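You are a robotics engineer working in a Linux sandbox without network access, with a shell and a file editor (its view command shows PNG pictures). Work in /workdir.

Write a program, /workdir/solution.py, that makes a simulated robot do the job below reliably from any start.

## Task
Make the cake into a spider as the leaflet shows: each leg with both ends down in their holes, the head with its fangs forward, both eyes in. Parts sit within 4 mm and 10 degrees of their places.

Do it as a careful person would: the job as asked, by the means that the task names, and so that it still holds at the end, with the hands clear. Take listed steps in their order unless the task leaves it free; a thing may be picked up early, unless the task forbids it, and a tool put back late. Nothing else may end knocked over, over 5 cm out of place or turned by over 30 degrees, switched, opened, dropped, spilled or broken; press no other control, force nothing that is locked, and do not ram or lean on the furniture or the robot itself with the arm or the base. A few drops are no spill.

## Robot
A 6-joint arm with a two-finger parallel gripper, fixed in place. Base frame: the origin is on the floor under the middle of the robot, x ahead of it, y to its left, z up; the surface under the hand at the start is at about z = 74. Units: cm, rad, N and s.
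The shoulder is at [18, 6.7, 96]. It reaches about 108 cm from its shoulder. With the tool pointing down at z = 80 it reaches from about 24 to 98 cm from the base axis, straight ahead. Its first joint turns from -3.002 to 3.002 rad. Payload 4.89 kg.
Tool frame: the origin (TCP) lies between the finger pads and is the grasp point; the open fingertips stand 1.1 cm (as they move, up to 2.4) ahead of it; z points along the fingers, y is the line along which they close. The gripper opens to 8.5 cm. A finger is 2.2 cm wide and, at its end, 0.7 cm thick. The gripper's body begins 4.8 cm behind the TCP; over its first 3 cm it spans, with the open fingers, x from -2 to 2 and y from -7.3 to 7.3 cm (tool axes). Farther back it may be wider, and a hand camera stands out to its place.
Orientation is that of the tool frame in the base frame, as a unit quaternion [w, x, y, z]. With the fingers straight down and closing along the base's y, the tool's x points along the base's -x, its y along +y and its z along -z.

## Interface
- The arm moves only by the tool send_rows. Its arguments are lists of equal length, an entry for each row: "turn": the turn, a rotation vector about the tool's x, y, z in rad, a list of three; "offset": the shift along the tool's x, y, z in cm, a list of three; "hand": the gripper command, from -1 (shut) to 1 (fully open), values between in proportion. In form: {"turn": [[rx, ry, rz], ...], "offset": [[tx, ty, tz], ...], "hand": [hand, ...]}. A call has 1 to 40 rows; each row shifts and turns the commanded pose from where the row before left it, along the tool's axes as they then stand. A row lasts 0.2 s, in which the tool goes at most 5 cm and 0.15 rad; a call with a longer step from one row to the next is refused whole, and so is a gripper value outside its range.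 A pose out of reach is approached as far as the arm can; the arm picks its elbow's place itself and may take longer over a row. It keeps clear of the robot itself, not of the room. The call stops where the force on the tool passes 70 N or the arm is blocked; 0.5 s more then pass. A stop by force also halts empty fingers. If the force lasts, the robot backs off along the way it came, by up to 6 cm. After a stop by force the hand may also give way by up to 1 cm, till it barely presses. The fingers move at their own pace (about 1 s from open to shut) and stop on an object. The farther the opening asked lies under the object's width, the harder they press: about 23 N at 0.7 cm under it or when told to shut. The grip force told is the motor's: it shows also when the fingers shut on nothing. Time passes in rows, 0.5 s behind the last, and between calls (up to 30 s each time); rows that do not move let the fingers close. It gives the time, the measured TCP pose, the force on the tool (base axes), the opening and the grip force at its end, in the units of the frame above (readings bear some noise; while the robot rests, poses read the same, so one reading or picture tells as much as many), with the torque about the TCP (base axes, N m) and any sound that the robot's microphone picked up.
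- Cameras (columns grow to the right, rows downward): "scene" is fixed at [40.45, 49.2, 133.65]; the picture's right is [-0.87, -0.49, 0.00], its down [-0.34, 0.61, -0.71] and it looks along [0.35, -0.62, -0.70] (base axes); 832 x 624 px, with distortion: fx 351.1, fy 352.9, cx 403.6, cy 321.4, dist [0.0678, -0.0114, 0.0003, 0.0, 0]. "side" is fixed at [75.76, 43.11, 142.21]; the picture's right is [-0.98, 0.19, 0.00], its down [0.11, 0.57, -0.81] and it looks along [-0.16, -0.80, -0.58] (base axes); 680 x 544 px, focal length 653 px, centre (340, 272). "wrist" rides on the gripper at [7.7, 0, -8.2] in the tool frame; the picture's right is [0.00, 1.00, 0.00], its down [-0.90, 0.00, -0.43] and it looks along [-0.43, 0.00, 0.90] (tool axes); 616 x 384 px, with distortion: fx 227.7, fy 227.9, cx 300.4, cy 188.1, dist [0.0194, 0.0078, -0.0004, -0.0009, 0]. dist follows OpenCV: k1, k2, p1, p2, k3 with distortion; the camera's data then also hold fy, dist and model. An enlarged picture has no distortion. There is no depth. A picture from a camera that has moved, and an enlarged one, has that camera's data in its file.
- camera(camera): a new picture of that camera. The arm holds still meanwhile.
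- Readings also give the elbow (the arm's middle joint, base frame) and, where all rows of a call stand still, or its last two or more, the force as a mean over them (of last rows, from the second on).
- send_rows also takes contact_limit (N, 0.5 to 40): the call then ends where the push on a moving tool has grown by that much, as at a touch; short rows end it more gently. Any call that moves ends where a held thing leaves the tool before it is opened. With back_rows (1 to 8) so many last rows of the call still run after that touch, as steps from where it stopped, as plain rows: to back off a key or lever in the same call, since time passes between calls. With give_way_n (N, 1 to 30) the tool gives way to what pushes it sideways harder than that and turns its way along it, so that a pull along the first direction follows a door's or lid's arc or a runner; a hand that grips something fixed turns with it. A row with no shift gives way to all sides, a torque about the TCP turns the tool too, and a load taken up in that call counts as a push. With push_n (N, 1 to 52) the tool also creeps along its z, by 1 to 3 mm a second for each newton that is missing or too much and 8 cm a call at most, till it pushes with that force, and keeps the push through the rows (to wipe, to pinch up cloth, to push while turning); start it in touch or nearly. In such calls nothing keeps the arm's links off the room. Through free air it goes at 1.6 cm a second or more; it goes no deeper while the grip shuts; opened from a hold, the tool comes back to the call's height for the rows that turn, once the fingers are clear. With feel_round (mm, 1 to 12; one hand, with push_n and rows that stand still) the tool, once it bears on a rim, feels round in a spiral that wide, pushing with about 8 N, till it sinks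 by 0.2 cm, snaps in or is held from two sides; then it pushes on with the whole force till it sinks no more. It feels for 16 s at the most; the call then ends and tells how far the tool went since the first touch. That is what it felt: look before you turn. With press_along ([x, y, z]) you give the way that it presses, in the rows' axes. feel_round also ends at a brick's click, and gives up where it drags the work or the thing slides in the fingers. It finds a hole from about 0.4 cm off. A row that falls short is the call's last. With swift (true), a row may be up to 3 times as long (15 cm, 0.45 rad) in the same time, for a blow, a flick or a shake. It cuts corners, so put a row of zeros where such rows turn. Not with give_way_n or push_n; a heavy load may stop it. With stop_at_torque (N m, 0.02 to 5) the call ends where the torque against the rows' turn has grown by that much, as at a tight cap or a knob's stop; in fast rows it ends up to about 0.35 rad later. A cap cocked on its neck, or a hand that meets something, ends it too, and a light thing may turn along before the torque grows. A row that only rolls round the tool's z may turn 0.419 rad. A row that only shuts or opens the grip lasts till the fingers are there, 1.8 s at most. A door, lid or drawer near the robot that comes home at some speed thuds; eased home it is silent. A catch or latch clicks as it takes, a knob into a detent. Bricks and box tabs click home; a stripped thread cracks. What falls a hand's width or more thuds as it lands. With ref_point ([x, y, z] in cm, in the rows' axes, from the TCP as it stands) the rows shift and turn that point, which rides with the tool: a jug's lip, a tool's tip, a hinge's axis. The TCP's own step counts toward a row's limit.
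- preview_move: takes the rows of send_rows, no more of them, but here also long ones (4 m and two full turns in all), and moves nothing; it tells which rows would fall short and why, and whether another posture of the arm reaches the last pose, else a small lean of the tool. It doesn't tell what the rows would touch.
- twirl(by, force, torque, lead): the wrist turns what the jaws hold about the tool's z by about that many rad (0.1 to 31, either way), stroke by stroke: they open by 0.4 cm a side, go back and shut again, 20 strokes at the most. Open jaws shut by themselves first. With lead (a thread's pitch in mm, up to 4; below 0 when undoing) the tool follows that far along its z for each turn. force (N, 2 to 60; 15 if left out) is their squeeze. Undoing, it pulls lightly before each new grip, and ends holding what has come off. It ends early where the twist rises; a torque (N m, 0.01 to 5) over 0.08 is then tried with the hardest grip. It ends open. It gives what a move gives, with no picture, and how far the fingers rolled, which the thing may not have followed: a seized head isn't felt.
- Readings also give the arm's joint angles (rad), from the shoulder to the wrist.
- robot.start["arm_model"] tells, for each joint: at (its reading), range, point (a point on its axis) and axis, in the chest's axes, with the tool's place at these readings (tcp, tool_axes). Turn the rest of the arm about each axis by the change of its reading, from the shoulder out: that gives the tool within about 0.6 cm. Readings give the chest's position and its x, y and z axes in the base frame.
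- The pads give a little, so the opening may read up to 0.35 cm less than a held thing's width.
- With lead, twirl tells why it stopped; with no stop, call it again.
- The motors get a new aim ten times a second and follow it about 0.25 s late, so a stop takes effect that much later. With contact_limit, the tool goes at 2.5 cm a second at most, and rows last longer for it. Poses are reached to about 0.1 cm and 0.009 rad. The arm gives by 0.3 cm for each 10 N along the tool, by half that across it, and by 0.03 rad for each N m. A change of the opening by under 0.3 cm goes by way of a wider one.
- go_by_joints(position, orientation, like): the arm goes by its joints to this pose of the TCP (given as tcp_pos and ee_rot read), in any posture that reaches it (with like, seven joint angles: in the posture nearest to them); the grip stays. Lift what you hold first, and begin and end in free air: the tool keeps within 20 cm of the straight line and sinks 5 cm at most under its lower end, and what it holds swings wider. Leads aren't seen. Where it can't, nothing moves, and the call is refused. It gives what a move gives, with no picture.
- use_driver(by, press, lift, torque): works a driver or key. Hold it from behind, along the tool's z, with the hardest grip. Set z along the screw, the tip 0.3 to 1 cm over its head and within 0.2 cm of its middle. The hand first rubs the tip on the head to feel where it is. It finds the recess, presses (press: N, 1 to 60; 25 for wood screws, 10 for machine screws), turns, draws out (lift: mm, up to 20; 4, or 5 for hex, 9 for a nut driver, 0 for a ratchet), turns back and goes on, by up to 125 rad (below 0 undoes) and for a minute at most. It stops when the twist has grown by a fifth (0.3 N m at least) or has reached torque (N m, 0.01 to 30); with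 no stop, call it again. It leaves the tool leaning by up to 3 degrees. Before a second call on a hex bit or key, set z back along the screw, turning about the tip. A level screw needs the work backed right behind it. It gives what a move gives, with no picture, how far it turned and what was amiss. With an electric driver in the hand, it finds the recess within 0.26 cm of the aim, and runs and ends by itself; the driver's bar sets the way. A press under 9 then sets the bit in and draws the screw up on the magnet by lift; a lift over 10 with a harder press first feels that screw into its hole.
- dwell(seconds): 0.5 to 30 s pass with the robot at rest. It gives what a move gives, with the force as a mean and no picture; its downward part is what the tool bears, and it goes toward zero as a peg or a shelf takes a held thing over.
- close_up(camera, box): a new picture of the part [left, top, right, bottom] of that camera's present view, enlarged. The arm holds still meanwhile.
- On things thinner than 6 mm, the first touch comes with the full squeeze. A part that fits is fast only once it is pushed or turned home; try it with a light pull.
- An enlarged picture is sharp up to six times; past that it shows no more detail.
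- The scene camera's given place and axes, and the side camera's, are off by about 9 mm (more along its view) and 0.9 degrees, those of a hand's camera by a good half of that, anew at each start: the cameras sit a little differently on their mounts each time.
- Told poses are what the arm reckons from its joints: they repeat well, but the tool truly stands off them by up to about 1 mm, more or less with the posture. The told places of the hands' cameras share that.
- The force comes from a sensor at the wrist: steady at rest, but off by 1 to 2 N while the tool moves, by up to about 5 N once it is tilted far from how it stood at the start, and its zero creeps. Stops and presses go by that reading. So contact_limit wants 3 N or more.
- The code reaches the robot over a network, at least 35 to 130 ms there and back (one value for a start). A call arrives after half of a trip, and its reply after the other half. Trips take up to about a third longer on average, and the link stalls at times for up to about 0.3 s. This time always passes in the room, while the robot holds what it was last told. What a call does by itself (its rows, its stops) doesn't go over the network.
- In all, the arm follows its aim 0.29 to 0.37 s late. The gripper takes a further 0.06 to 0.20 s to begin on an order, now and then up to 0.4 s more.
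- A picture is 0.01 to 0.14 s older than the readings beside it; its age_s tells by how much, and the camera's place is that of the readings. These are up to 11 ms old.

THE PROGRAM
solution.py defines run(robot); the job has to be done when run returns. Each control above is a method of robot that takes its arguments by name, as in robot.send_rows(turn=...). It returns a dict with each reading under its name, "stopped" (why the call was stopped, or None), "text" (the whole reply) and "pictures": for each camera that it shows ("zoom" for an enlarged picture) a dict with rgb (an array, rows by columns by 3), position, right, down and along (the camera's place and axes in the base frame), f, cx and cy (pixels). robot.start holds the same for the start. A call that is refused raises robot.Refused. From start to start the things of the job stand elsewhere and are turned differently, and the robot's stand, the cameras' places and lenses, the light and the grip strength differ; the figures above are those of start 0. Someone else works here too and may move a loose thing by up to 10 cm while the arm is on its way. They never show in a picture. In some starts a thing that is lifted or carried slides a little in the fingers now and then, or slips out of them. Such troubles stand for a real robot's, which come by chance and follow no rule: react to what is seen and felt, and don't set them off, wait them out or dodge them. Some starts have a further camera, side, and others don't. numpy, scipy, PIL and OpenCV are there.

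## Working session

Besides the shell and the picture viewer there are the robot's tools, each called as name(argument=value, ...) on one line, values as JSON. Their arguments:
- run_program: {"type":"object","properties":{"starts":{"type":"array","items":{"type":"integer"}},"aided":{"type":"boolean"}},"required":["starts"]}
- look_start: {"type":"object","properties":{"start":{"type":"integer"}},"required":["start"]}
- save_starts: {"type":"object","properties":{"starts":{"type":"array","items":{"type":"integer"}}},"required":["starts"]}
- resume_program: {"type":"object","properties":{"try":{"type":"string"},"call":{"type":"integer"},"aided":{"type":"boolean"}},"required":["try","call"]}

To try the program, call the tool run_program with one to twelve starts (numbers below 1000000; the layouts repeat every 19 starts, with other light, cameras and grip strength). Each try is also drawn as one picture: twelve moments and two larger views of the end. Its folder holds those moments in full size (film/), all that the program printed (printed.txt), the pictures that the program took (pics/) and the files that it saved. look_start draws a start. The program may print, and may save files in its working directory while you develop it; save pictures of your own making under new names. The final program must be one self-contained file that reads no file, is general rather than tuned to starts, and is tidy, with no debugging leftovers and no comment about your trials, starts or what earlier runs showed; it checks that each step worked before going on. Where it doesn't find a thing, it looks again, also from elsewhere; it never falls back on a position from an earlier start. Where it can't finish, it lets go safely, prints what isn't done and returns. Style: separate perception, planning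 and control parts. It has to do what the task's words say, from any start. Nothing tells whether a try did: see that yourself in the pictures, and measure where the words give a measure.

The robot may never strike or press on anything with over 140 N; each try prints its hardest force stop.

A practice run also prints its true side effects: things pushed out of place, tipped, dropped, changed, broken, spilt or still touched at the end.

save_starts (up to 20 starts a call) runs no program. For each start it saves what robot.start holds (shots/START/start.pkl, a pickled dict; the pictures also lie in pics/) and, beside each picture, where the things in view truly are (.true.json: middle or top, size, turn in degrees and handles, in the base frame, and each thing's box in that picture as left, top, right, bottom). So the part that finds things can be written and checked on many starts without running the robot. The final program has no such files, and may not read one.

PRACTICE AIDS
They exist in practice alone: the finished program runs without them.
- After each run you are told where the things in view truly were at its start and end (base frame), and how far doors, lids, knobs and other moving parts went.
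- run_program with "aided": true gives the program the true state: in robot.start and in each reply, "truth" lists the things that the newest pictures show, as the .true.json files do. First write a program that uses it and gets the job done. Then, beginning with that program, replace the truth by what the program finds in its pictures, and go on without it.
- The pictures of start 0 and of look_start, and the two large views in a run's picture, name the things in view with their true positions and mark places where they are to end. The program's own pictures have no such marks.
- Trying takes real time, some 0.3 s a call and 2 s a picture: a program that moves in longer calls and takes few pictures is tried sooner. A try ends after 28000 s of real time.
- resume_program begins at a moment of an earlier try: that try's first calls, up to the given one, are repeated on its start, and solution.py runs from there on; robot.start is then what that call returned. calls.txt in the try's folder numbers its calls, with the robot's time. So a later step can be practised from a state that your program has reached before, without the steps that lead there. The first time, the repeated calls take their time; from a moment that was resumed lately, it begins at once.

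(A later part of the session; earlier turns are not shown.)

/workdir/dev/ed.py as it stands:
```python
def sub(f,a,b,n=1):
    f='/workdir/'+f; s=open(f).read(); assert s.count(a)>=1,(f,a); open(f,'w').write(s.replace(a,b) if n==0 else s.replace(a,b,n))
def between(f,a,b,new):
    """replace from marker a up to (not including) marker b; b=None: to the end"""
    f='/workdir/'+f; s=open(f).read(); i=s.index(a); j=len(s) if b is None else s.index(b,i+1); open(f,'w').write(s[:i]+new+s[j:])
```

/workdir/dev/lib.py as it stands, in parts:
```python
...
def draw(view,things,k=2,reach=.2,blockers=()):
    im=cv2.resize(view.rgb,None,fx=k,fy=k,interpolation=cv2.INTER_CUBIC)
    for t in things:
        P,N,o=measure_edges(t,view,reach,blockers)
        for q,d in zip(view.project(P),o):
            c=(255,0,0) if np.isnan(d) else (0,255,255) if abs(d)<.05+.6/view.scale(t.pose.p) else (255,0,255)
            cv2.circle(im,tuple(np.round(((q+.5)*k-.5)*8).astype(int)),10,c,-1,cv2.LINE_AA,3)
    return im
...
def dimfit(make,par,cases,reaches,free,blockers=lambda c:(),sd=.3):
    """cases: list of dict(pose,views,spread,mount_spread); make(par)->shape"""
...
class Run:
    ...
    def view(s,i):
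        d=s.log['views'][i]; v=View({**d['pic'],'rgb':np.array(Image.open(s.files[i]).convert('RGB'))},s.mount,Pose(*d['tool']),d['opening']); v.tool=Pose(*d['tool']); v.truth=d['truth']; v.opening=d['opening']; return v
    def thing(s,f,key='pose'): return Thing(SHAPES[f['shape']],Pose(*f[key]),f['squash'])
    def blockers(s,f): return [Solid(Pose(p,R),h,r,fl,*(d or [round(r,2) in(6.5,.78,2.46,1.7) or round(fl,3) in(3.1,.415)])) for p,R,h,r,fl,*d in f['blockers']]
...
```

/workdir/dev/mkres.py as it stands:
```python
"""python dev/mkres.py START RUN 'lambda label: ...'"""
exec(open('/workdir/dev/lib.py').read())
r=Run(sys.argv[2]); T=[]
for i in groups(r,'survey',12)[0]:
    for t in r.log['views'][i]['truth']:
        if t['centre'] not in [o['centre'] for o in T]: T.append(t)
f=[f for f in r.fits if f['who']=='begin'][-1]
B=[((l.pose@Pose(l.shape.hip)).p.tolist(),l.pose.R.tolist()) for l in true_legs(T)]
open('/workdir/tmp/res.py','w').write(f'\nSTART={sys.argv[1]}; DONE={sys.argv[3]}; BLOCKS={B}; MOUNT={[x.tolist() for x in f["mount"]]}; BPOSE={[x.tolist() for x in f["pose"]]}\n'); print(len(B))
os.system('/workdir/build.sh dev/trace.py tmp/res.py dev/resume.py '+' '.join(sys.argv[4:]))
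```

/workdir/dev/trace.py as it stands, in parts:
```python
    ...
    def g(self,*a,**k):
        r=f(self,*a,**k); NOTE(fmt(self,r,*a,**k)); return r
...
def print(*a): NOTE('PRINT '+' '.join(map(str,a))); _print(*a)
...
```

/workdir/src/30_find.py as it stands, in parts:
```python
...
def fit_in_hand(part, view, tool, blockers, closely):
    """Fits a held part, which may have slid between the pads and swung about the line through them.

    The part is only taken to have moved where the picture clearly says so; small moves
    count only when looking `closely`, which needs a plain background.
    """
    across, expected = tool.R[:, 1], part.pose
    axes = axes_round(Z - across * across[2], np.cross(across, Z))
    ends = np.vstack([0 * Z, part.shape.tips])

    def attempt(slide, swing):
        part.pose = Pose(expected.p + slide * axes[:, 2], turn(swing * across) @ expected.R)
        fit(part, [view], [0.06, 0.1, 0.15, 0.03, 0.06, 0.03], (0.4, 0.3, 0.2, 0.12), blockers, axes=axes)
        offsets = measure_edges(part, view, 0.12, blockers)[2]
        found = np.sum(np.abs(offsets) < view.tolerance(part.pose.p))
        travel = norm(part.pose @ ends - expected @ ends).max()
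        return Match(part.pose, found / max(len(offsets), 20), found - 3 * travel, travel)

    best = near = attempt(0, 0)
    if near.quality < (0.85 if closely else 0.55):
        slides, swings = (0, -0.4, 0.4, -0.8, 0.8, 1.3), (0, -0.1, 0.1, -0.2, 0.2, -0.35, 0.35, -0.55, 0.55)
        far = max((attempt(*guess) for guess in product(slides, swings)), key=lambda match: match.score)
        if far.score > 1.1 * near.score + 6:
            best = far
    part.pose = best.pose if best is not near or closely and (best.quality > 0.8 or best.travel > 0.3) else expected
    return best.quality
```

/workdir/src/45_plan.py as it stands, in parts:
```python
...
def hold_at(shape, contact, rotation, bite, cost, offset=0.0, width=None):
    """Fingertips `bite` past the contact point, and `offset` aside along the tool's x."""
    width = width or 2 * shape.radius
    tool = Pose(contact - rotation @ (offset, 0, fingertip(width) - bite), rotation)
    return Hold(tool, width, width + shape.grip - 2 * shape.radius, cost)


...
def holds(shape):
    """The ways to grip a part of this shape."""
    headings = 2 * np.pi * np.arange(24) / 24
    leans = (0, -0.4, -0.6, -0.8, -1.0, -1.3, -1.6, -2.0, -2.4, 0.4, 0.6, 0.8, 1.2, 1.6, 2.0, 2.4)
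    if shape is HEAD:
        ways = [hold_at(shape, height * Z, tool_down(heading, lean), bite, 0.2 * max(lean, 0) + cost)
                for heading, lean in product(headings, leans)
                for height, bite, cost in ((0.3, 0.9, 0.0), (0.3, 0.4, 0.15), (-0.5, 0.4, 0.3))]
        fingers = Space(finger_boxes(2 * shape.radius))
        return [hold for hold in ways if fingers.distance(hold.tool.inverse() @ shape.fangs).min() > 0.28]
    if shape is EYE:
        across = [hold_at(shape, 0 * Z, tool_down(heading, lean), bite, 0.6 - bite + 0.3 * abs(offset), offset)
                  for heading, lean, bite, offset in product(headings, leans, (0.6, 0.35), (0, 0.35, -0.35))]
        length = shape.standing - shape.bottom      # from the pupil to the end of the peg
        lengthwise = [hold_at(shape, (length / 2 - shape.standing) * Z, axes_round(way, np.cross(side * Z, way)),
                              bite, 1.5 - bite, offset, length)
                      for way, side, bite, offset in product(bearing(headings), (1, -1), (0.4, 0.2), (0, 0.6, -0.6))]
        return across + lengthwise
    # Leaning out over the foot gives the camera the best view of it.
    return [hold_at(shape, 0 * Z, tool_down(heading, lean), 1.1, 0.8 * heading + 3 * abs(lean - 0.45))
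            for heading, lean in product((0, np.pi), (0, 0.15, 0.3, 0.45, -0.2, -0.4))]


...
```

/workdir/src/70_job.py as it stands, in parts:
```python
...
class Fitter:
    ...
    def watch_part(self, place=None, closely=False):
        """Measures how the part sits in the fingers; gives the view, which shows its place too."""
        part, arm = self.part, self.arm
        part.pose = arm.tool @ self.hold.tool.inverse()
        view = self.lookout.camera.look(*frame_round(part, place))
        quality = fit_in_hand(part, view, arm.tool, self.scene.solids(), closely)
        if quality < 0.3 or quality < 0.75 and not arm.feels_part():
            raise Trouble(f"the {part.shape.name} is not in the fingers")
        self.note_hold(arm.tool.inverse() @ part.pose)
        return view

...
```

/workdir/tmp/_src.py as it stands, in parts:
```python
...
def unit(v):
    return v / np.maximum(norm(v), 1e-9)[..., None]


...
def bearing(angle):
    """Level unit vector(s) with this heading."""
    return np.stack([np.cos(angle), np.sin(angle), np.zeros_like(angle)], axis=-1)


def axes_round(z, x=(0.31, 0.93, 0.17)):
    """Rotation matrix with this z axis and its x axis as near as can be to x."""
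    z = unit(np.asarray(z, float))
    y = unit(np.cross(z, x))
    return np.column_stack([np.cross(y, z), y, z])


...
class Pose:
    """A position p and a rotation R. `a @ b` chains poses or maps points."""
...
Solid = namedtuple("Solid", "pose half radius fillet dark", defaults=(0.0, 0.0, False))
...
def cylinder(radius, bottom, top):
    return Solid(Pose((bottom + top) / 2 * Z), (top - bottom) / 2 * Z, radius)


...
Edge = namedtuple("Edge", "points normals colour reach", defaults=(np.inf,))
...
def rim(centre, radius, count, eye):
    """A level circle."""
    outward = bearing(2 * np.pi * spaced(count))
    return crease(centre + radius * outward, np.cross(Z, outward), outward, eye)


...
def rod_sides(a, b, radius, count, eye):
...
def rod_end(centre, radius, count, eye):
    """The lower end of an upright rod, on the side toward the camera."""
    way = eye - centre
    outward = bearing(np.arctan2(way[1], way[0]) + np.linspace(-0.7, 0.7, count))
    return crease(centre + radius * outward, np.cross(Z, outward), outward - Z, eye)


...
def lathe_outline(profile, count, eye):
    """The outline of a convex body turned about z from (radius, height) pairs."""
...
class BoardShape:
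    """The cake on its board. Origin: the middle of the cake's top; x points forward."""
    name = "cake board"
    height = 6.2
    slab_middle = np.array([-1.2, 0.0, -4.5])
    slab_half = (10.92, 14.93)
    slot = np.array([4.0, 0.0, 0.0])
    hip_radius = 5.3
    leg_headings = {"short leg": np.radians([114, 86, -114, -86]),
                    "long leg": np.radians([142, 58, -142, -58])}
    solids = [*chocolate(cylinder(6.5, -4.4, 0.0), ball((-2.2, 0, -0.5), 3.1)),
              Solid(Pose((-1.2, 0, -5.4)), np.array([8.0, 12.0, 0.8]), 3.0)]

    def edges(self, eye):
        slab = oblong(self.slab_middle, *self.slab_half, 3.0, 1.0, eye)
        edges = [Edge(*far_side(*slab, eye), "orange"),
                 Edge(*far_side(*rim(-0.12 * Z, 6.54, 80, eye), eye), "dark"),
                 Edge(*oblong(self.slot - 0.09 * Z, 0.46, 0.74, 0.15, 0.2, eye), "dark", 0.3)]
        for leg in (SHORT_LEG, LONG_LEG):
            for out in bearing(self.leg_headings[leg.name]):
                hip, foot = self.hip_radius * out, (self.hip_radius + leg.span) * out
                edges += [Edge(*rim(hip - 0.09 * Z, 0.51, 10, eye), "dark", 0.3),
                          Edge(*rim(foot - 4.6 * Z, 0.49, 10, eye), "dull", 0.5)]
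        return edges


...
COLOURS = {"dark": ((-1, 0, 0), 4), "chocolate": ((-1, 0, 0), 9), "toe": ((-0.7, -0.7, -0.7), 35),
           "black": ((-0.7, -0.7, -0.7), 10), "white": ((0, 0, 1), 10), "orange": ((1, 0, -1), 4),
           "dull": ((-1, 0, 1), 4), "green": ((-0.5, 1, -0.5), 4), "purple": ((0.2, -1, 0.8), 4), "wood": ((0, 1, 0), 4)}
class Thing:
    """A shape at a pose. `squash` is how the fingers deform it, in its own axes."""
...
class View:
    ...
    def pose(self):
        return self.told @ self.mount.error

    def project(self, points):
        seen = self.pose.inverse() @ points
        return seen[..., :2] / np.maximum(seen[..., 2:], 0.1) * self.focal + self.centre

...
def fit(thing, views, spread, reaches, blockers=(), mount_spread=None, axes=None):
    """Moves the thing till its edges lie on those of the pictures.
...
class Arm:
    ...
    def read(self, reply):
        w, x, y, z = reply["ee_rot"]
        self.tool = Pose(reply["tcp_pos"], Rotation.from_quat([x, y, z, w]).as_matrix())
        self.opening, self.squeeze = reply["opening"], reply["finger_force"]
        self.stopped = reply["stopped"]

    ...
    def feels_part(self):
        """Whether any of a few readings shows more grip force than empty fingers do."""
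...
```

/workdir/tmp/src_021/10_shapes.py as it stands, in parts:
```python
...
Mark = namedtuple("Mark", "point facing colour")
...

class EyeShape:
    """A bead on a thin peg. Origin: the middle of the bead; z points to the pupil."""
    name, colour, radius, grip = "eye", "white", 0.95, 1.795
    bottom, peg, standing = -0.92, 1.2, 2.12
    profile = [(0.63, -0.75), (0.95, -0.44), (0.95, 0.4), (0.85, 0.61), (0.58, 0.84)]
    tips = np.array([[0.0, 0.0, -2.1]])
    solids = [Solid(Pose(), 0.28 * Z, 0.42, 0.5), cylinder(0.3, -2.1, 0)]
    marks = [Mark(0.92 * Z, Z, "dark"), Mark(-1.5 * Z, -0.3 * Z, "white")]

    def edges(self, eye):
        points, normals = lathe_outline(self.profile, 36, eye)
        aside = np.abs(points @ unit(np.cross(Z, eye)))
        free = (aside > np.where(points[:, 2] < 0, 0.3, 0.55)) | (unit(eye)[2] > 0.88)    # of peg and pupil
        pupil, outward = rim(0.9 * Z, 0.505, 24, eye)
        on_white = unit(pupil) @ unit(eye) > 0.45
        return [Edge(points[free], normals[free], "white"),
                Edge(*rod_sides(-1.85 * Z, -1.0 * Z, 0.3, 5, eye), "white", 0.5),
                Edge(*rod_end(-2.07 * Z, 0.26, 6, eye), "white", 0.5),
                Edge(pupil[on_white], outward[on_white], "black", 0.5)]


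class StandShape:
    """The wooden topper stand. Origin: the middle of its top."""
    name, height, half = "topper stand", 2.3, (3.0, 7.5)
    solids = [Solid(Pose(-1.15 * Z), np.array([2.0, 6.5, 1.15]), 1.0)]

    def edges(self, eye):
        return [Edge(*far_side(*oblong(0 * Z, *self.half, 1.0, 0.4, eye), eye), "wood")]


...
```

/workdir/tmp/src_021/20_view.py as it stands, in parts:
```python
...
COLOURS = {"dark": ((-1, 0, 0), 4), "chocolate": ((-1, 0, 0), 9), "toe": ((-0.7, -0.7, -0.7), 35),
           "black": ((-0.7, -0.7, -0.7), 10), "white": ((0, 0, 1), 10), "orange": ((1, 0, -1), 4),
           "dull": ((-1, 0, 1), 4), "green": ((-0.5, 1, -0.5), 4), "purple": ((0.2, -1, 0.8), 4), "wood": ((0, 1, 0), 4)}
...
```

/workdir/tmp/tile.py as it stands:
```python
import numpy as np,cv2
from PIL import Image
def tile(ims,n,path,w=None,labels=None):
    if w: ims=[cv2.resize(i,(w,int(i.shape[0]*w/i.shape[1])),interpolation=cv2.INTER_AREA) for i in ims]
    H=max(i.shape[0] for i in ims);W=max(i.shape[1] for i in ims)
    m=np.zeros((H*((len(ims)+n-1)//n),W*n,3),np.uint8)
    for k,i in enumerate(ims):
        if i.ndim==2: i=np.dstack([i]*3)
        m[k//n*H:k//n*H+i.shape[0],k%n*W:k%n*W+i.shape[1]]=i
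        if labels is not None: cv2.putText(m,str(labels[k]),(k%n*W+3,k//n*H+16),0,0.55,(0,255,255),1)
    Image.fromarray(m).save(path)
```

View /workdir/tmp/a.png

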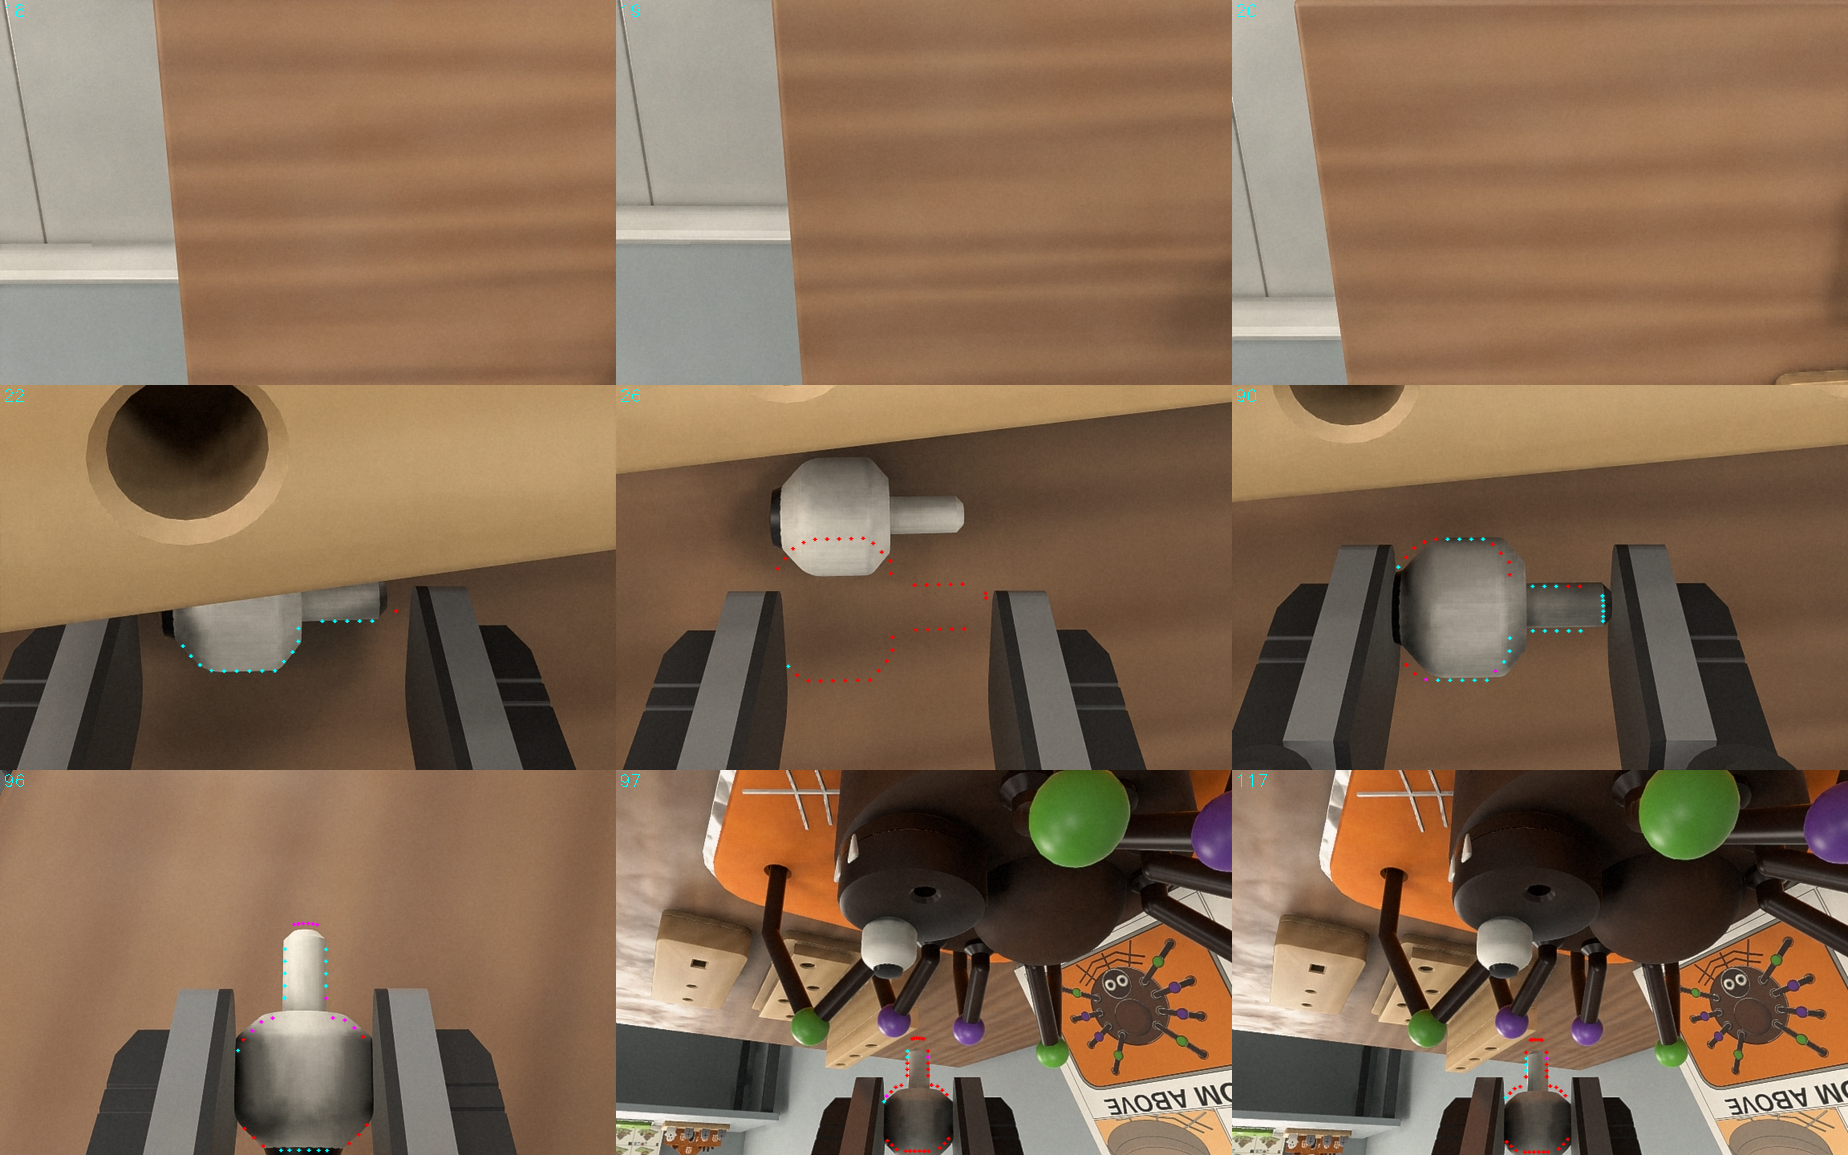

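```bash
cd /workdir && cat dev/d_eye.py; cat > /tmp/v.py <<'E'
exec(open('/workdir/dev/lib.py').read())
r=Run('023_start2')
print([ (t['centre'],t.get('tilt')) for i in (15,92,110) for t in r.log['views'][i]['truth'] if 'eye' in t['name']])
ims=[]
for i,c in ((26,(255,130)),(90,(270,220)),(96,(305,270)),(21,None),(95,None),(48,None)):
    v=r.view(i)
    if c is None:
        f=[f for f in r.fits if i in f['views']][0]; c=v.project(np.array(f['pose'][0])-(2.5*Z if i==48 else 0)).astype(int)
    im=cv2.getRectSubPix(v.rgb,(260,240),tuple(map(float,c))); ims.append(cv2.resize(im,None,fx=2.3,fy=2.3,interpolation=cv2.INTER_CUBIC))
tile(ims,3,'tmp/a.png')
E
python /tmp/v.py
```

```text
exec(open('/workdir/dev/lib.py').read())
cases=[]
for n in ('020_start1','020_start5','009_start2'):
    r=Run(n)
    for f in r.fits:
        if f['who']=='confirm' and f['shape']=='eye' and f['q']>.7:
            i=f['views'][0]; idx=[i]+[k for k in range(i-3,i) if r.log['views'][k]['who']=='inspect']
            cases.append(dict(pose=Pose(*f['pose']),views=[r.view(k) for k in idx],spread=[.2,.2,.02,.005,.005,.001]))
def make(p):
    s=EyeShape(); s.profile=[(p['r0'],p['z0']),(p['r1'],p['z1']),(p['r1'],p['z2']),(p['r3'],p['z3']),(.58,.82)]; s.pupil=(p['pr'],p['pz']); s.end=(p['er'],p['ez']); return s
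par=dict(r0=.63,z0=-.75,r1=.95,z1=-.44,z2=.4,r3=.85,z3=.63,pr=.56,pz=.82,er=.28,ez=-2.05)
par=dimfit(make,par,cases,(.2,.15,.12,.1,.1),list(par),sd=.05)
ims=[draw(c['views'][0],[Thing(make(par),c['pose'])],1,.1) for c in cases[:4]]+[draw(cases[2]['views'][1],[Thing(make(par),cases[2]['pose'])],3,.1)[380:764,620:1236]]
r=Run('020_start5')
for i in (115,135,139):
    f=[f for f in r.fits if f['who']=='fit_in_hand' and f['views']==[i]][0]; t=Thing(make(par),Pose(*f['prior']),f['squash']); q=fit(t,[r.view(i)],[.1,.1,.1,.03,.03,.03],(.3,.2,.12),r.blockers(f)); print(i,q); ims.append(draw(r.view(i),[t],1,.12,r.blockers(f)))
tile(ims[2:],3,'tmp/a.png')
[([43.4, -55.1, 75.0], 96), ([56.2, -19.7, 82.8], 0), ([18.8, -48.9, 74.9], 96), ([56.2, -19.7, 82.8], 0), ([18.8, -48.9, 74.9], 96), ([56.2, -19.7, 82.8], 0)]
```

View /workdir/tmp/a.png

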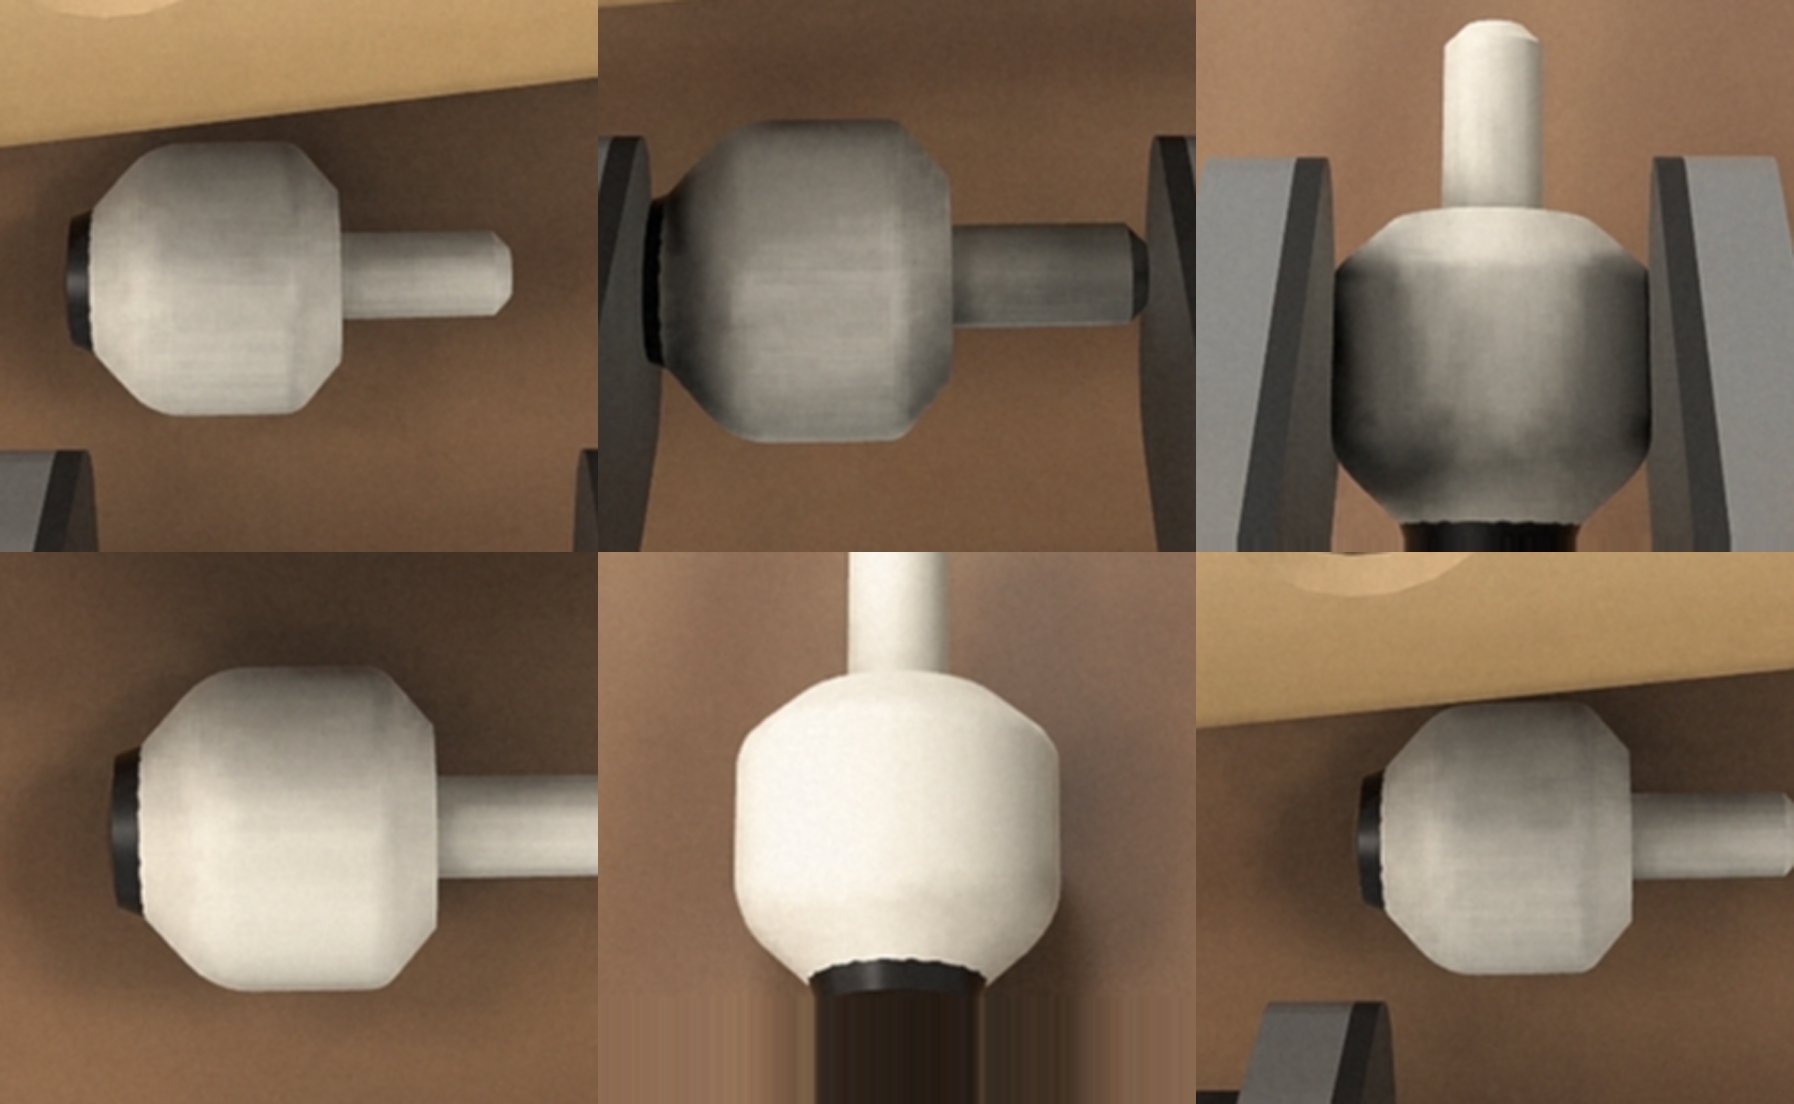

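```bash
cd /workdir && cat > dev/d_eye2.py <<'E'
exec(open('/workdir/dev/lib.py').read())
cases=[]
for n in ('020_start1','020_start5','021_start2','021_start11','023_start2'):
    r=Run(n)
    for f in r.fits:
        if f['who']=='confirm' and f['shape']=='eye' and f['q']>.7:
            i=f['views'][0]; idx=[i]+[k for k in range(i-6,i) if r.log['views'][k]['who']=='inspect'][-3:]
            if len(idx)==4 and r.log['views'][i-1]['who']!='confirm':
                b=[g for g in r.fits if g['shape']=='cake board'][0]
                cases.append(dict(pose=Pose(*f['pose']),views=[r.view(k) for k in idx],spread=[.2,.2,.2,.05,.05,.001],bl=r.blockers(f),table=b['pose'][0][2]-6.2))
class E2(EyeShape):
    def edges(self, eye):
        p=self.p
        points, normals = lathe_outline(self.profile, 36, eye)
        aside = np.abs(points @ unit(np.cross(Z, eye)))
        free = (aside > np.where(points[:, 2] < 0, 0.35, 0.55)) | (unit(eye)[2] > 0.88)    # of peg and pupil
        pupil, outward = rim(p['pz'] * Z, p['pr'], 24, eye)
        on_white = unit(pupil) @ unit(eye) > 0.45
        return [Edge(points[free], normals[free], "white"),
                Edge(*rod_sides(-1.7 * Z, -0.9 * Z, p['rr'], 5, eye), "white", 0.5),
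                Edge(*rod_end(p['ez'] * Z, p['er'], 6, eye), "white", 0.5),
                Edge(pupil[on_white], outward[on_white], "black", 0.5)]
def make(p):
    s=E2(); s.p=p; s.profile=[(p['r0'],-.75),(p['r1'],p['z1']),(p['r1'],p['z2']),(p['r3'],p['z3']),(.55,p['z4'])]; return s
par=dict(r0=.59,r1=.95,z1=-.42,z2=.42,r3=.85,z3=.65,z4=.95,pr=.5,pz=.97,er=.2,ez=-1.94,rr=.3)
par=dimfit(make,par,cases,(.2,.15,.12,.1,.1),list(par),lambda c:c['bl'],sd=.05)
for c in cases: print(round(c['q'],2),round(c['pose'].p[2]-c['table'],2),round(np.degrees(c['pose'].tilt),1),round(c['table'],2))
tile([draw(c['views'][0],[Thing(make(par),c['pose'])],1,.1,c['bl']) for c in cases[:2]+cases[-7::2]],3,'tmp/a.png')
E
python dev/d_eye2.py
```

```text
0.2 0.0108 0.979
0.15 0.0091 0.98
0.12 0.0089 0.979
0.1 0.0085 0.979
0.1 0.0085 0.981
{'r0': (0.616, 0.021), 'r1': (0.947, 0.003), 'z1': (-0.421, 0.018), 'z2': (0.437, 0.021), 'r3': (0.854, 0.022), 'z3': (0.634, 0.031), 'z4': (0.92, 0.022), 'pr': (0.504, 0.004), 'pz': (0.953, 0.015), 'er': (0.152, 0.023), 'ez': (-1.96, 0.014), 'rr': (0.296, 0.005)}
0.98 2.08 0.2 73.96
1.0 2.07 0.3 73.96
1.0 2.08 0.2 73.97
1.0 2.07 0.2 73.97
1.0 2.07 0.7 73.97
0.98 2.19 0.4 74.0
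0.98 2.17 0.2 74.0
0.99 1.08 99.5 74.04
0.99 1.07 96.7 74.07
0.99 1.03 96.1 74.07
1.0 1.05 96.3 74.07
0.99 1.06 95.8 74.07
0.91 1.0 95.8 74.07
0.92 1.05 95.6 74.07
```

View /workdir/tmp/a.png

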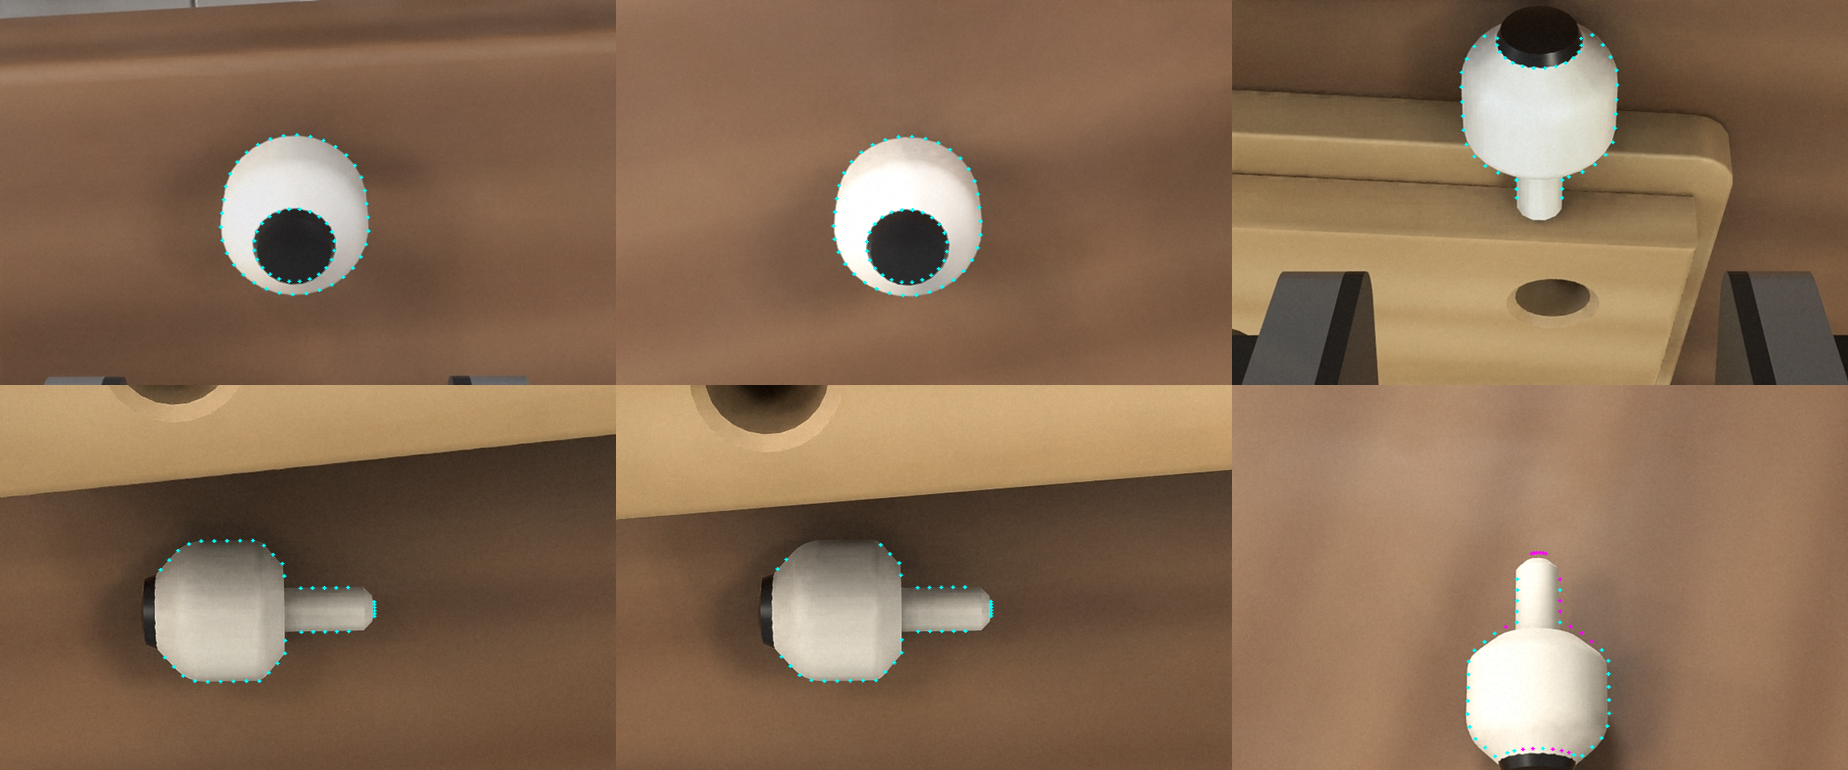

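```bash
cd /workdir && python - <<'E'
exec(open('dev/ed.py').read())
between('src/10_shapes.py','class EyeShape','class StandShape','''class EyeShape:
    """A bead on a thin peg. Origin: the middle of the bead; z points to the pupil."""
    name, colour, radius, grip = "eye", "white", 0.95, 1.795
    bottom, peg, standing, length = -0.75, 1.2, 2.0, 3.05
    profile = [(0.61, -0.75), (0.95, -0.42), (0.95, 0.44), (0.85, 0.64), (0.55, 0.92)]
    tips = np.array([[0.0, 0.0, -1.95]])
    solids = [Solid(Pose(0.08 * Z), 0.32 * Z, 0.42, 0.5), cylinder(0.29, -1.92, 0)]
    marks = [Mark(1.03 * Z, Z, "dark"), Mark(-1.35 * Z, -0.3 * Z, "white")]

    def edges(self, eye):
        points, normals = lathe_outline(self.profile, 36, eye)
        aside = np.abs(points @ unit(np.cross(Z, eye)))
        free = (aside > np.where(points[:, 2] < 0, 0.35, 0.55)) | (unit(eye)[2] > 0.88)    # of peg and pupil
        pupil, outward = rim(0.95 * Z, 0.505, 24, eye)
        on_white = unit(pupil) @ unit(eye) > 0.45
        return [Edge(points[free], normals[free], "white"),
                Edge(*rod_sides(-1.7 * Z, -0.9 * Z, 0.3, 5, eye), "white", 0.5),
                Edge(*rod_end(-1.95 * Z, 0.17, 4, eye), "white", 0.5),
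                Edge(pupil[on_white], outward[on_white], "black", 0.5)]


''')
between('src/45_plan.py','        length = shape.standing','        return across + l','''        middle = shape.tips[0] + shape.length / 2 * Z
        lengthwise = [hold_at(shape, middle, axes_round(way, np.cross(side * Z, way)), bite, 1.5 - bite, offset, shape.length)
                      for way, side, bite, offset in product(bearing(headings), (1, -1), (0.6, 0.45), (0, 0.3, -0.3))]
''')
E
cat > /tmp/v.py <<'E'
exec(open('/workdir/dev/lib.py').read())
cases=[]
for n in ('020_start1','020_start5','021_start2','021_start11','023_start2'):
    r=Run(n)
    for f in r.fits:
        if f['who'] in('fit_in_hand','confirm') and f['shape']=='eye' and (f['who']!='confirm' or f['q']>.5) and not(n=='023_start2' and f['views'][0] in(26,48,70)): cases.append((n,r,f))
print(' '.join(f"{f['who'][0]}{f['views'][0]}".rjust(4) for n,r,f in cases))
for w in ((0,0,1),(-.3,0,1.1),(-.6,0,1.2),(-.8,0,1.3)):
  for least in (10,5):
    COLOURS['white']=(w,least); out=[]
    for n,r,f in cases:
        v=r.view(f['views'][0]); t=r.thing(f,'prior'); t.pose=t.pose@Pose(-.07*Z)
        out.append(fit(t,[v],[.1,.1,.15,.03,.06,.03],(.4,.3,.2,.12),r.blockers(f)))
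    print(' '.join('%4.0f'%(100*q) for q in out),w,least,round(np.mean(out),3))
E
python /tmp/v.py
```

```text
c101 f102 f103 f104 f105 f106 c110 f111 f112 f113 f114 f115 c114 f115 f116 f117 f118 f119 c123 c134 f135 f136 f137 f138 f139 f140 f141 f142 f143 f144 f145  c79  c99 f100 f101 f102 f103  c81  f82  f83  f87  f91  c21  c22  c23  c24  c25  c45  c46  c47  c67  c68  c69  c89  f90  f91  c95  f96  f97 c113 c114 c115 f116 f117
 100   73   84   81   90   92  100   73   88   88   89   90  100   79   90   97   87   83   96   96   82   69   73   85   71   36   41   24   45   39   27   94   94   67   76   81   84  100   60   92   92   90  100   90   90   90   90  100   90   90  100   90   90  100   64   89   96   71   15   96   72   72   74   11 (0, 0, 1) 10 0.794
 100   78   84   84   93   92  100   80   95   91   89   93  100   88   90   97   92   86   96   96   85   69   76   88   82   41   50   26   45   61   44   94   94   74   83   88   89  100   68   92   92   90  100   90   90   90   90  100   90   90  100   90   90  100   83   92   96   76   23   96   78   83   76   33 (0, 0, 1) 5 0.83
 100   72   84   81   88   89  100   68   95   91   91   90  100   79   90  100   89   83   96   96   82   69   69   90   79   37   41   23   45   36    9   94   94   67   79   81   84  100   65   92   92   90   98   90   90   90   90  100   90   90  100   90   90  100   67   92   98   75   14   98   74   76   85   11 (-0.3, 0, 1.1) 10 0.798
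 100   83   84   86   98   92  100   82   95   95   91   95  100   88   90  100   92   86   98   96   85   71   73   90   86   45   50   24   45   47   35   94   94   76   83   90   89  100   78   92   92   97  100   90   90   90   90  100   90   90  100   90   90  100   92  100   98   89    0   98   87   93   94   30 (-0.3, 0, 1.1) 5 0.842
 100   76   84   81   90   89  100   74   88   90   89   86  100   84   87   97   89   83   96   96   82   71   69   90   79   29   41   32   25   33   13   94   94   71   83   81   84  100   75   92   92   90   92   90   90   90   90  100   90   90   98   90   90  100   86  100  100   86   14  100   74   76   88   23 (-0.6, 0, 1.2) 10 0.806
 100   89   86   86  100   92  100   88   91   90   91   95  100   98   87  100   95   86   96   96   88   71   74   90   86   44   46   36   45   30   26   94   94   86   83   88   87  100   90   97   97   97  100   90   90   90   90  100   90   90  100   90   90  100   97  100  100  100   15  100   93   98   97   27 (-0.6, 0, 1.2) 5 0.854
 100   84   84   84   93   89  100   81   88   90   86   81  100   95   87   97   87   83   96   96   88   67   71   85   78   27   38   27   38   24    4   94   94   81   86   81   84  100   85   92   92   90   92   90   90   90   90  100   90   90   98   90   90  100   92  100  100   94   14  100   74   78   97   19 (-0.8, 0, 1.3) 10 0.814
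 100   96   86   86   95   92  100   88   88   90   91   95  100   97   87  100   97   86   96   96   92   71   78   90   86   44   41   37   40   33   13   94   94   86   85   86   87  100   92   97   97   97  100   90   90   90   90  100   90   90  100   90   90  100  100  100  100  100   17  100  100  100  100   23 (-0.8, 0, 1.3) 5 0.855
```

```bash
cd /workdir && python - <<'E'
exec(open('dev/ed.py').read())
sub('src/20_view.py','"white": ((0, 0, 1), 10)','"white": ((-0.6, 0, 1.2), 6)')
sub('src/30_find.py','''    part.pose = best.pose if best is not near or closely and (best.quality > 0.8 or best.travel > 0.3) else expected
''','''    clear = best.quality > 0.5 and (best is not near or closely and best.travel > 0.3)
    part.pose = best.pose if clear or closely and best.quality > 0.8 else expected
''')
sub('src/70_job.py','''        if quality < 0.3 or quality < 0.75 and not arm.feels_part():
''','''        if quality < 0.75 and not arm.feels_part() or quality < 0.3 and isinstance(part.shape, LegShape):
''')
E
cat > /tmp/v.py <<'E'
exec(open('/workdir/dev/lib.py').read())
for n,idx in (('021_start2',(80,)),('023_start2',(26,48,70))):
    r=Run(n)
    for f in r.fits:
        if f['views'][0] in idx: print(fit(r.thing(f,'prior'),[r.view(f['views'][0])],[.3,.3,.03,.01,.01,.03],(.5,.3,.2,.12),r.blockers(f)))
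E
python /tmp/v.py; python dev/mkres.py 2 021_start2 'lambda l:l!="right eye"'
```

```text
0.0
0.1282051282051282
0.05128205128205128
0.02564102564102564
1823 solution.py
8
```

resume_program(try="021_start2", call=354, aided=true)

```text
start 2: the program ran to its end; ended at 1136 s after 261 calls; force stops 0; side effects: none; picture: runs/024_start2/film.png
truly, at the start (base frame, cm): long chocolate leg middle [84.8, 6.4, 80.2], turned 147.0 degrees; short chocolate leg middle [82.9, 1.9, 79.6], turned 147.0 degrees; long chocolate leg middle [79.6, -1.6, 80.2], turned 147.0 degrees; short chocolate leg middle [77.6, -6.1, 79.6], turned 147.0 degrees; long chocolate leg middle [46.0, -39.2, 80.2], turned 139.0 degrees; short chocolate leg middle [43.4, -43.3, 79.6], turned 139.0 degrees; long chocolate leg middle [39.7, -46.4, 80.2], turned 139.0 degrees; short chocolate leg middle [37.1, -50.6, 79.6], turned 139.0 degrees; chocolate spider head middle [37.2, -63.2, 75.9], turned 49.0 degrees; sugar eye middle [49.6, -50.5, 75.5], turned 143.0 degrees; sugar eye middle [26.7, -35.0, 75.5], turned 123.0 degrees; drying block middle [80.5, 0.6, 77.1], turned -123.0 degrees; cake board middle [61.0, -22.7, 78.4], turned -135.0 degrees; marker cap middle [88.9, 19.0, 74.5], turned 25.0 degrees
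truly, at the end (base frame, cm): long chocolate leg middle [62.1, -13.3, 80.2], turned 76.0 degrees; short chocolate leg middle [65.4, -15.8, 79.6], turned 49.0 degrees; long chocolate leg middle [68.9, -23.0, 80.2], turned -7.0 degrees; short chocolate leg middle [67.6, -19.0, 79.6], turned 21.0 degrees; long chocolate leg middle [61.2, -30.6, 80.2], turned -83.0 degrees; short chocolate leg middle [57.3, -29.4, 79.6], turned -111.0 degrees; long chocolate leg middle [51.5, -23.9, 80.2], turned -167.0 degrees; short chocolate leg middle [54.1, -27.2, 79.6], turned -139.0 degrees; chocolate spider head middle [57.2, -19.1, 80.6], turned -136.0 degrees; sugar eye middle [57.9, -18.1, 82.8], turned -8.0 degrees; sugar eye middle [56.2, -19.7, 82.8], turned 156.0 degrees; cake board middle [61.0, -22.7, 78.4], turned -135.0 degrees; leaflet middle [80.1, -36.3, 87.3], turned -135.0 degrees; drying block middle [80.5, 0.6, 77.1], turned -123.0 degrees; drying block middle [40.9, -44.3, 77.1], turned -131.0 degrees; topper stand middle [33.2, -36.0, 75.1], turned -135.0 degrees
right eye: the eye is not in the fingers
right eye: the eye is not in the fingers
The spider is complete.
```

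```bash
cd /workdir && grep -v "review.*leg" runs/024_start2/trace.txt | cut -c1-200 | head -70
```

```text
  fit review cake board v0 q=0.77 d=[0.01 0.01 0.  ] r=[0. 0. 0.]
  fit review head v0 q=0.91 d=[ 0.04  0.03 -0.02] r=[-0.2 -0.9 -1. ]
  fit review eye v0 q=1.00 d=[0.07 0.04 0.15] r=[ 0.1  0.2 -0.1]
  fit spot_stand topper stand v3 q=1.00 d=[-0.18  0.    0.03] r=[-0.  0.  1.]
survey: eye [ 43.  -55.5  75.1] t98 stand=True
  fit inspect eye v15 q=0.99 d=[-0.01  0.   -0.02] r=[0.4 1.6 0.3]
inspect: eye [ 43.03 -55.48  75.13] t96
NOTE bare v18 [ 23. -58.  74.] False
NOTE bare v19 [ 27. -62.  74.] False
NOTE bare v20 [ 18. -49.  74.] True
== shift eye t=762.0 call=45 from [ 43.  -55.5  75.1] to [ 18.4 -49.5  75.1] tilt 96 lean=6
  opening 4.05 -> 4.07 sq=0.1 f=[0.5, -0.2, -0.5]
  fit confirm eye v21 q=1.00 d=[-0.    0.01 -0.02] r=[-0.1 -0.   0. ]
  creep(0.5, 4.0) left=[ 0.04 -0.04  0.02] rot=0.1 f=[0.0, 0.5, 0.1] sq=0.1
  creep(0.3, 4.0) left=[-0.08  0.   -0.02] rot=0.5 f=[0.2, 0.8, -0.1] sq=0.0
  opening 2.94 -> 3.0 sq=0.4 f=[0.4, 0.4, -0.6]
  mean squeeze 0.28
  held eye v22 q=0.97 d=[ 0.01 -0.01 -0.08] r=[-0.1  0.   0. ] z=77.64
  held eye v23 q=0.00 d=[0. 0. 0.] r=[0. 0. 0.] z=78.64
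PRINT right eye: the eye is not in the fingers
  opening 4.05 -> 4.07 sq=0.1 f=[0.3, 0.7, -0.5]
  fit spot_stand topper stand v24 q=1.00 d=[-0.2  -0.    0.01] r=[0. 0. 1.]
survey: eye [ 37.7 -60.8  75.3] t72 stand=True
  fit inspect eye v36 q=1.00 d=[-0.01  0.    0.03] r=[-0.2  0.5 -0.3]
inspect: eye [ 37.77 -60.74  75.26] t72
== right eye t=869.6 call=113 from [ 37.8 -60.7  75.3] lean=57
  opening 2.90 -> 2.88 sq=0.1 f=[-0.1, 0.2, -0.7]
  fit confirm eye v39 q=0.96 d=[-0.01 -0.01  0.02] r=[ 0.2 -0.   0.1]
  creep(0.5, 4.0) left=[-0.04  0.07  0.01] rot=0.3 f=[0.4, -0.3, 0.7] sq=0.1
  creep(0.3, 4.0) left=[ 0.01 -0.03 -0.07] rot=0.3 f=[0.4, -0.5, 0.6] sq=0.0
  opening 1.79 -> 1.83 sq=1.0 f=[0.2, 0.0, 0.4]
  mean squeeze 0.66
  held eye v40 q=0.65 d=[0. 0. 0.] r=[0. 0. 0.] z=77.78
  held eye v41 q=0.13 d=[0. 0. 0.] r=[0. 0. 0.] z=91.07
PRINT right eye: the eye is not in the fingers
  opening 2.90 -> 2.88 sq=0.1 f=[0.3, 0.6, 0.2]
  fit spot_stand topper stand v42 q=1.00 d=[-0.18  0.02  0.04] r=[0. 0. 1.]
survey: eye [ 38.1 -60.7  75.1] t98 stand=True
  fit inspect eye v54 q=0.99 d=[ 0.01 -0.01  0.02] r=[0.6 1.  0.1]
inspect: eye [ 38.11 -60.67  75.14] t97
NOTE bare v57 [ 23. -58.  74.] False
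NOTE bare v58 [ 27. -62.  74.] False
NOTE bare v59 [ 18. -49.  74.] True
== shift eye t=991.0 call=188 from [ 38.1 -60.7  75.1] to [ 18.4 -49.5  75.1] tilt 97 lean=5
  opening 2.90 -> 2.88 sq=0.2 f=[0.4, 0.1, -0.1]
  fit confirm eye v60 q=0.96 d=[ 0.   -0.    0.04] r=[ 0.1  0.1 -0. ]
  creep(0.5, 4.0) left=[-0.04  0.03  0.1 ] rot=0.2 f=[0.2, -0.2, -0.3] sq=0.1
  creep(0.3, 4.0) left=[-0.02 -0.03 -0.04] rot=0.2 f=[-0.6, -0.1, 0.3] sq=0.1
  opening 1.79 -> 1.81 sq=0.8 f=[-0.1, 0.4, 0.0]
  mean squeeze 0.52
  held eye v61 q=0.78 d=[0. 0. 0.] r=[0. 0. 0.] z=77.65
  held eye v62 q=0.92 d=[-0.01  0.02  0.  ] r=[0.1 0.1 0. ] z=78.56
  creep(0.1, 4.0) left=[ 0.03 -0.   -0.14] rot=0.4 f=[0.5, 0.1, 0.2] sq=0.9
  opening 2.90 -> 2.93 sq=0.0 f=[0.4, 0.2, -0.4]
  fit inspect eye v63 q=0.98 d=[ 0.03 -0.02 -0.03] r=[ 0.4 -0.8  0.3]
inspect: eye [ 18.36 -49.48  75.1 ] t97
== right eye t=1050.8 call=213 from [ 18.4 -49.5  75.1] lean=46
  opening 2.90 -> 2.93 sq=0.0 f=[0.7, -0.1, -0.8]
  fit confirm eye v66 q=1.00 d=[0.01 0.03 0.11] r=[ 0.1  0.1 -0. ]
  creep(0.5, 4.0) left=[ 0.07 -0.05  0.08] rot=0.3 f=[0.7, 0.9, 0.5] sq=0.1
  creep(0.3, 4.0) left=[-0.05  0.05 -0.05] rot=0.4 f=[0.9, 0.8, 0.5] sq=0.1
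  opening 1.79 -> 1.81 sq=0.1 f=[0.8, 0.6, 0.4]
  mean squeeze 0.12
  opening 2.45 -> 2.39 sq=0.1 f=[0.5, 0.1, 0.4]
  opening 2.60 -> 2.6 sq=0.1 f=[0.6, 0.5, 0.6]
  fit confirm eye v67 q=0.78 d=[-0.   -0.03 -0.02] r=[-0.1  0.   0. ]
  opening 1.79 -> 1.81 sq=0.0 f=[0.5, 0.0, 0.5]
  mean squeeze 0.06
  opening 2.45 -> 2.39 sq=0.1 f=[0.4, 0.1, 0.1]
  opening 2.60 -> 2.6 sq=0.0 f=[0.7, 0.3, 0.0]
```

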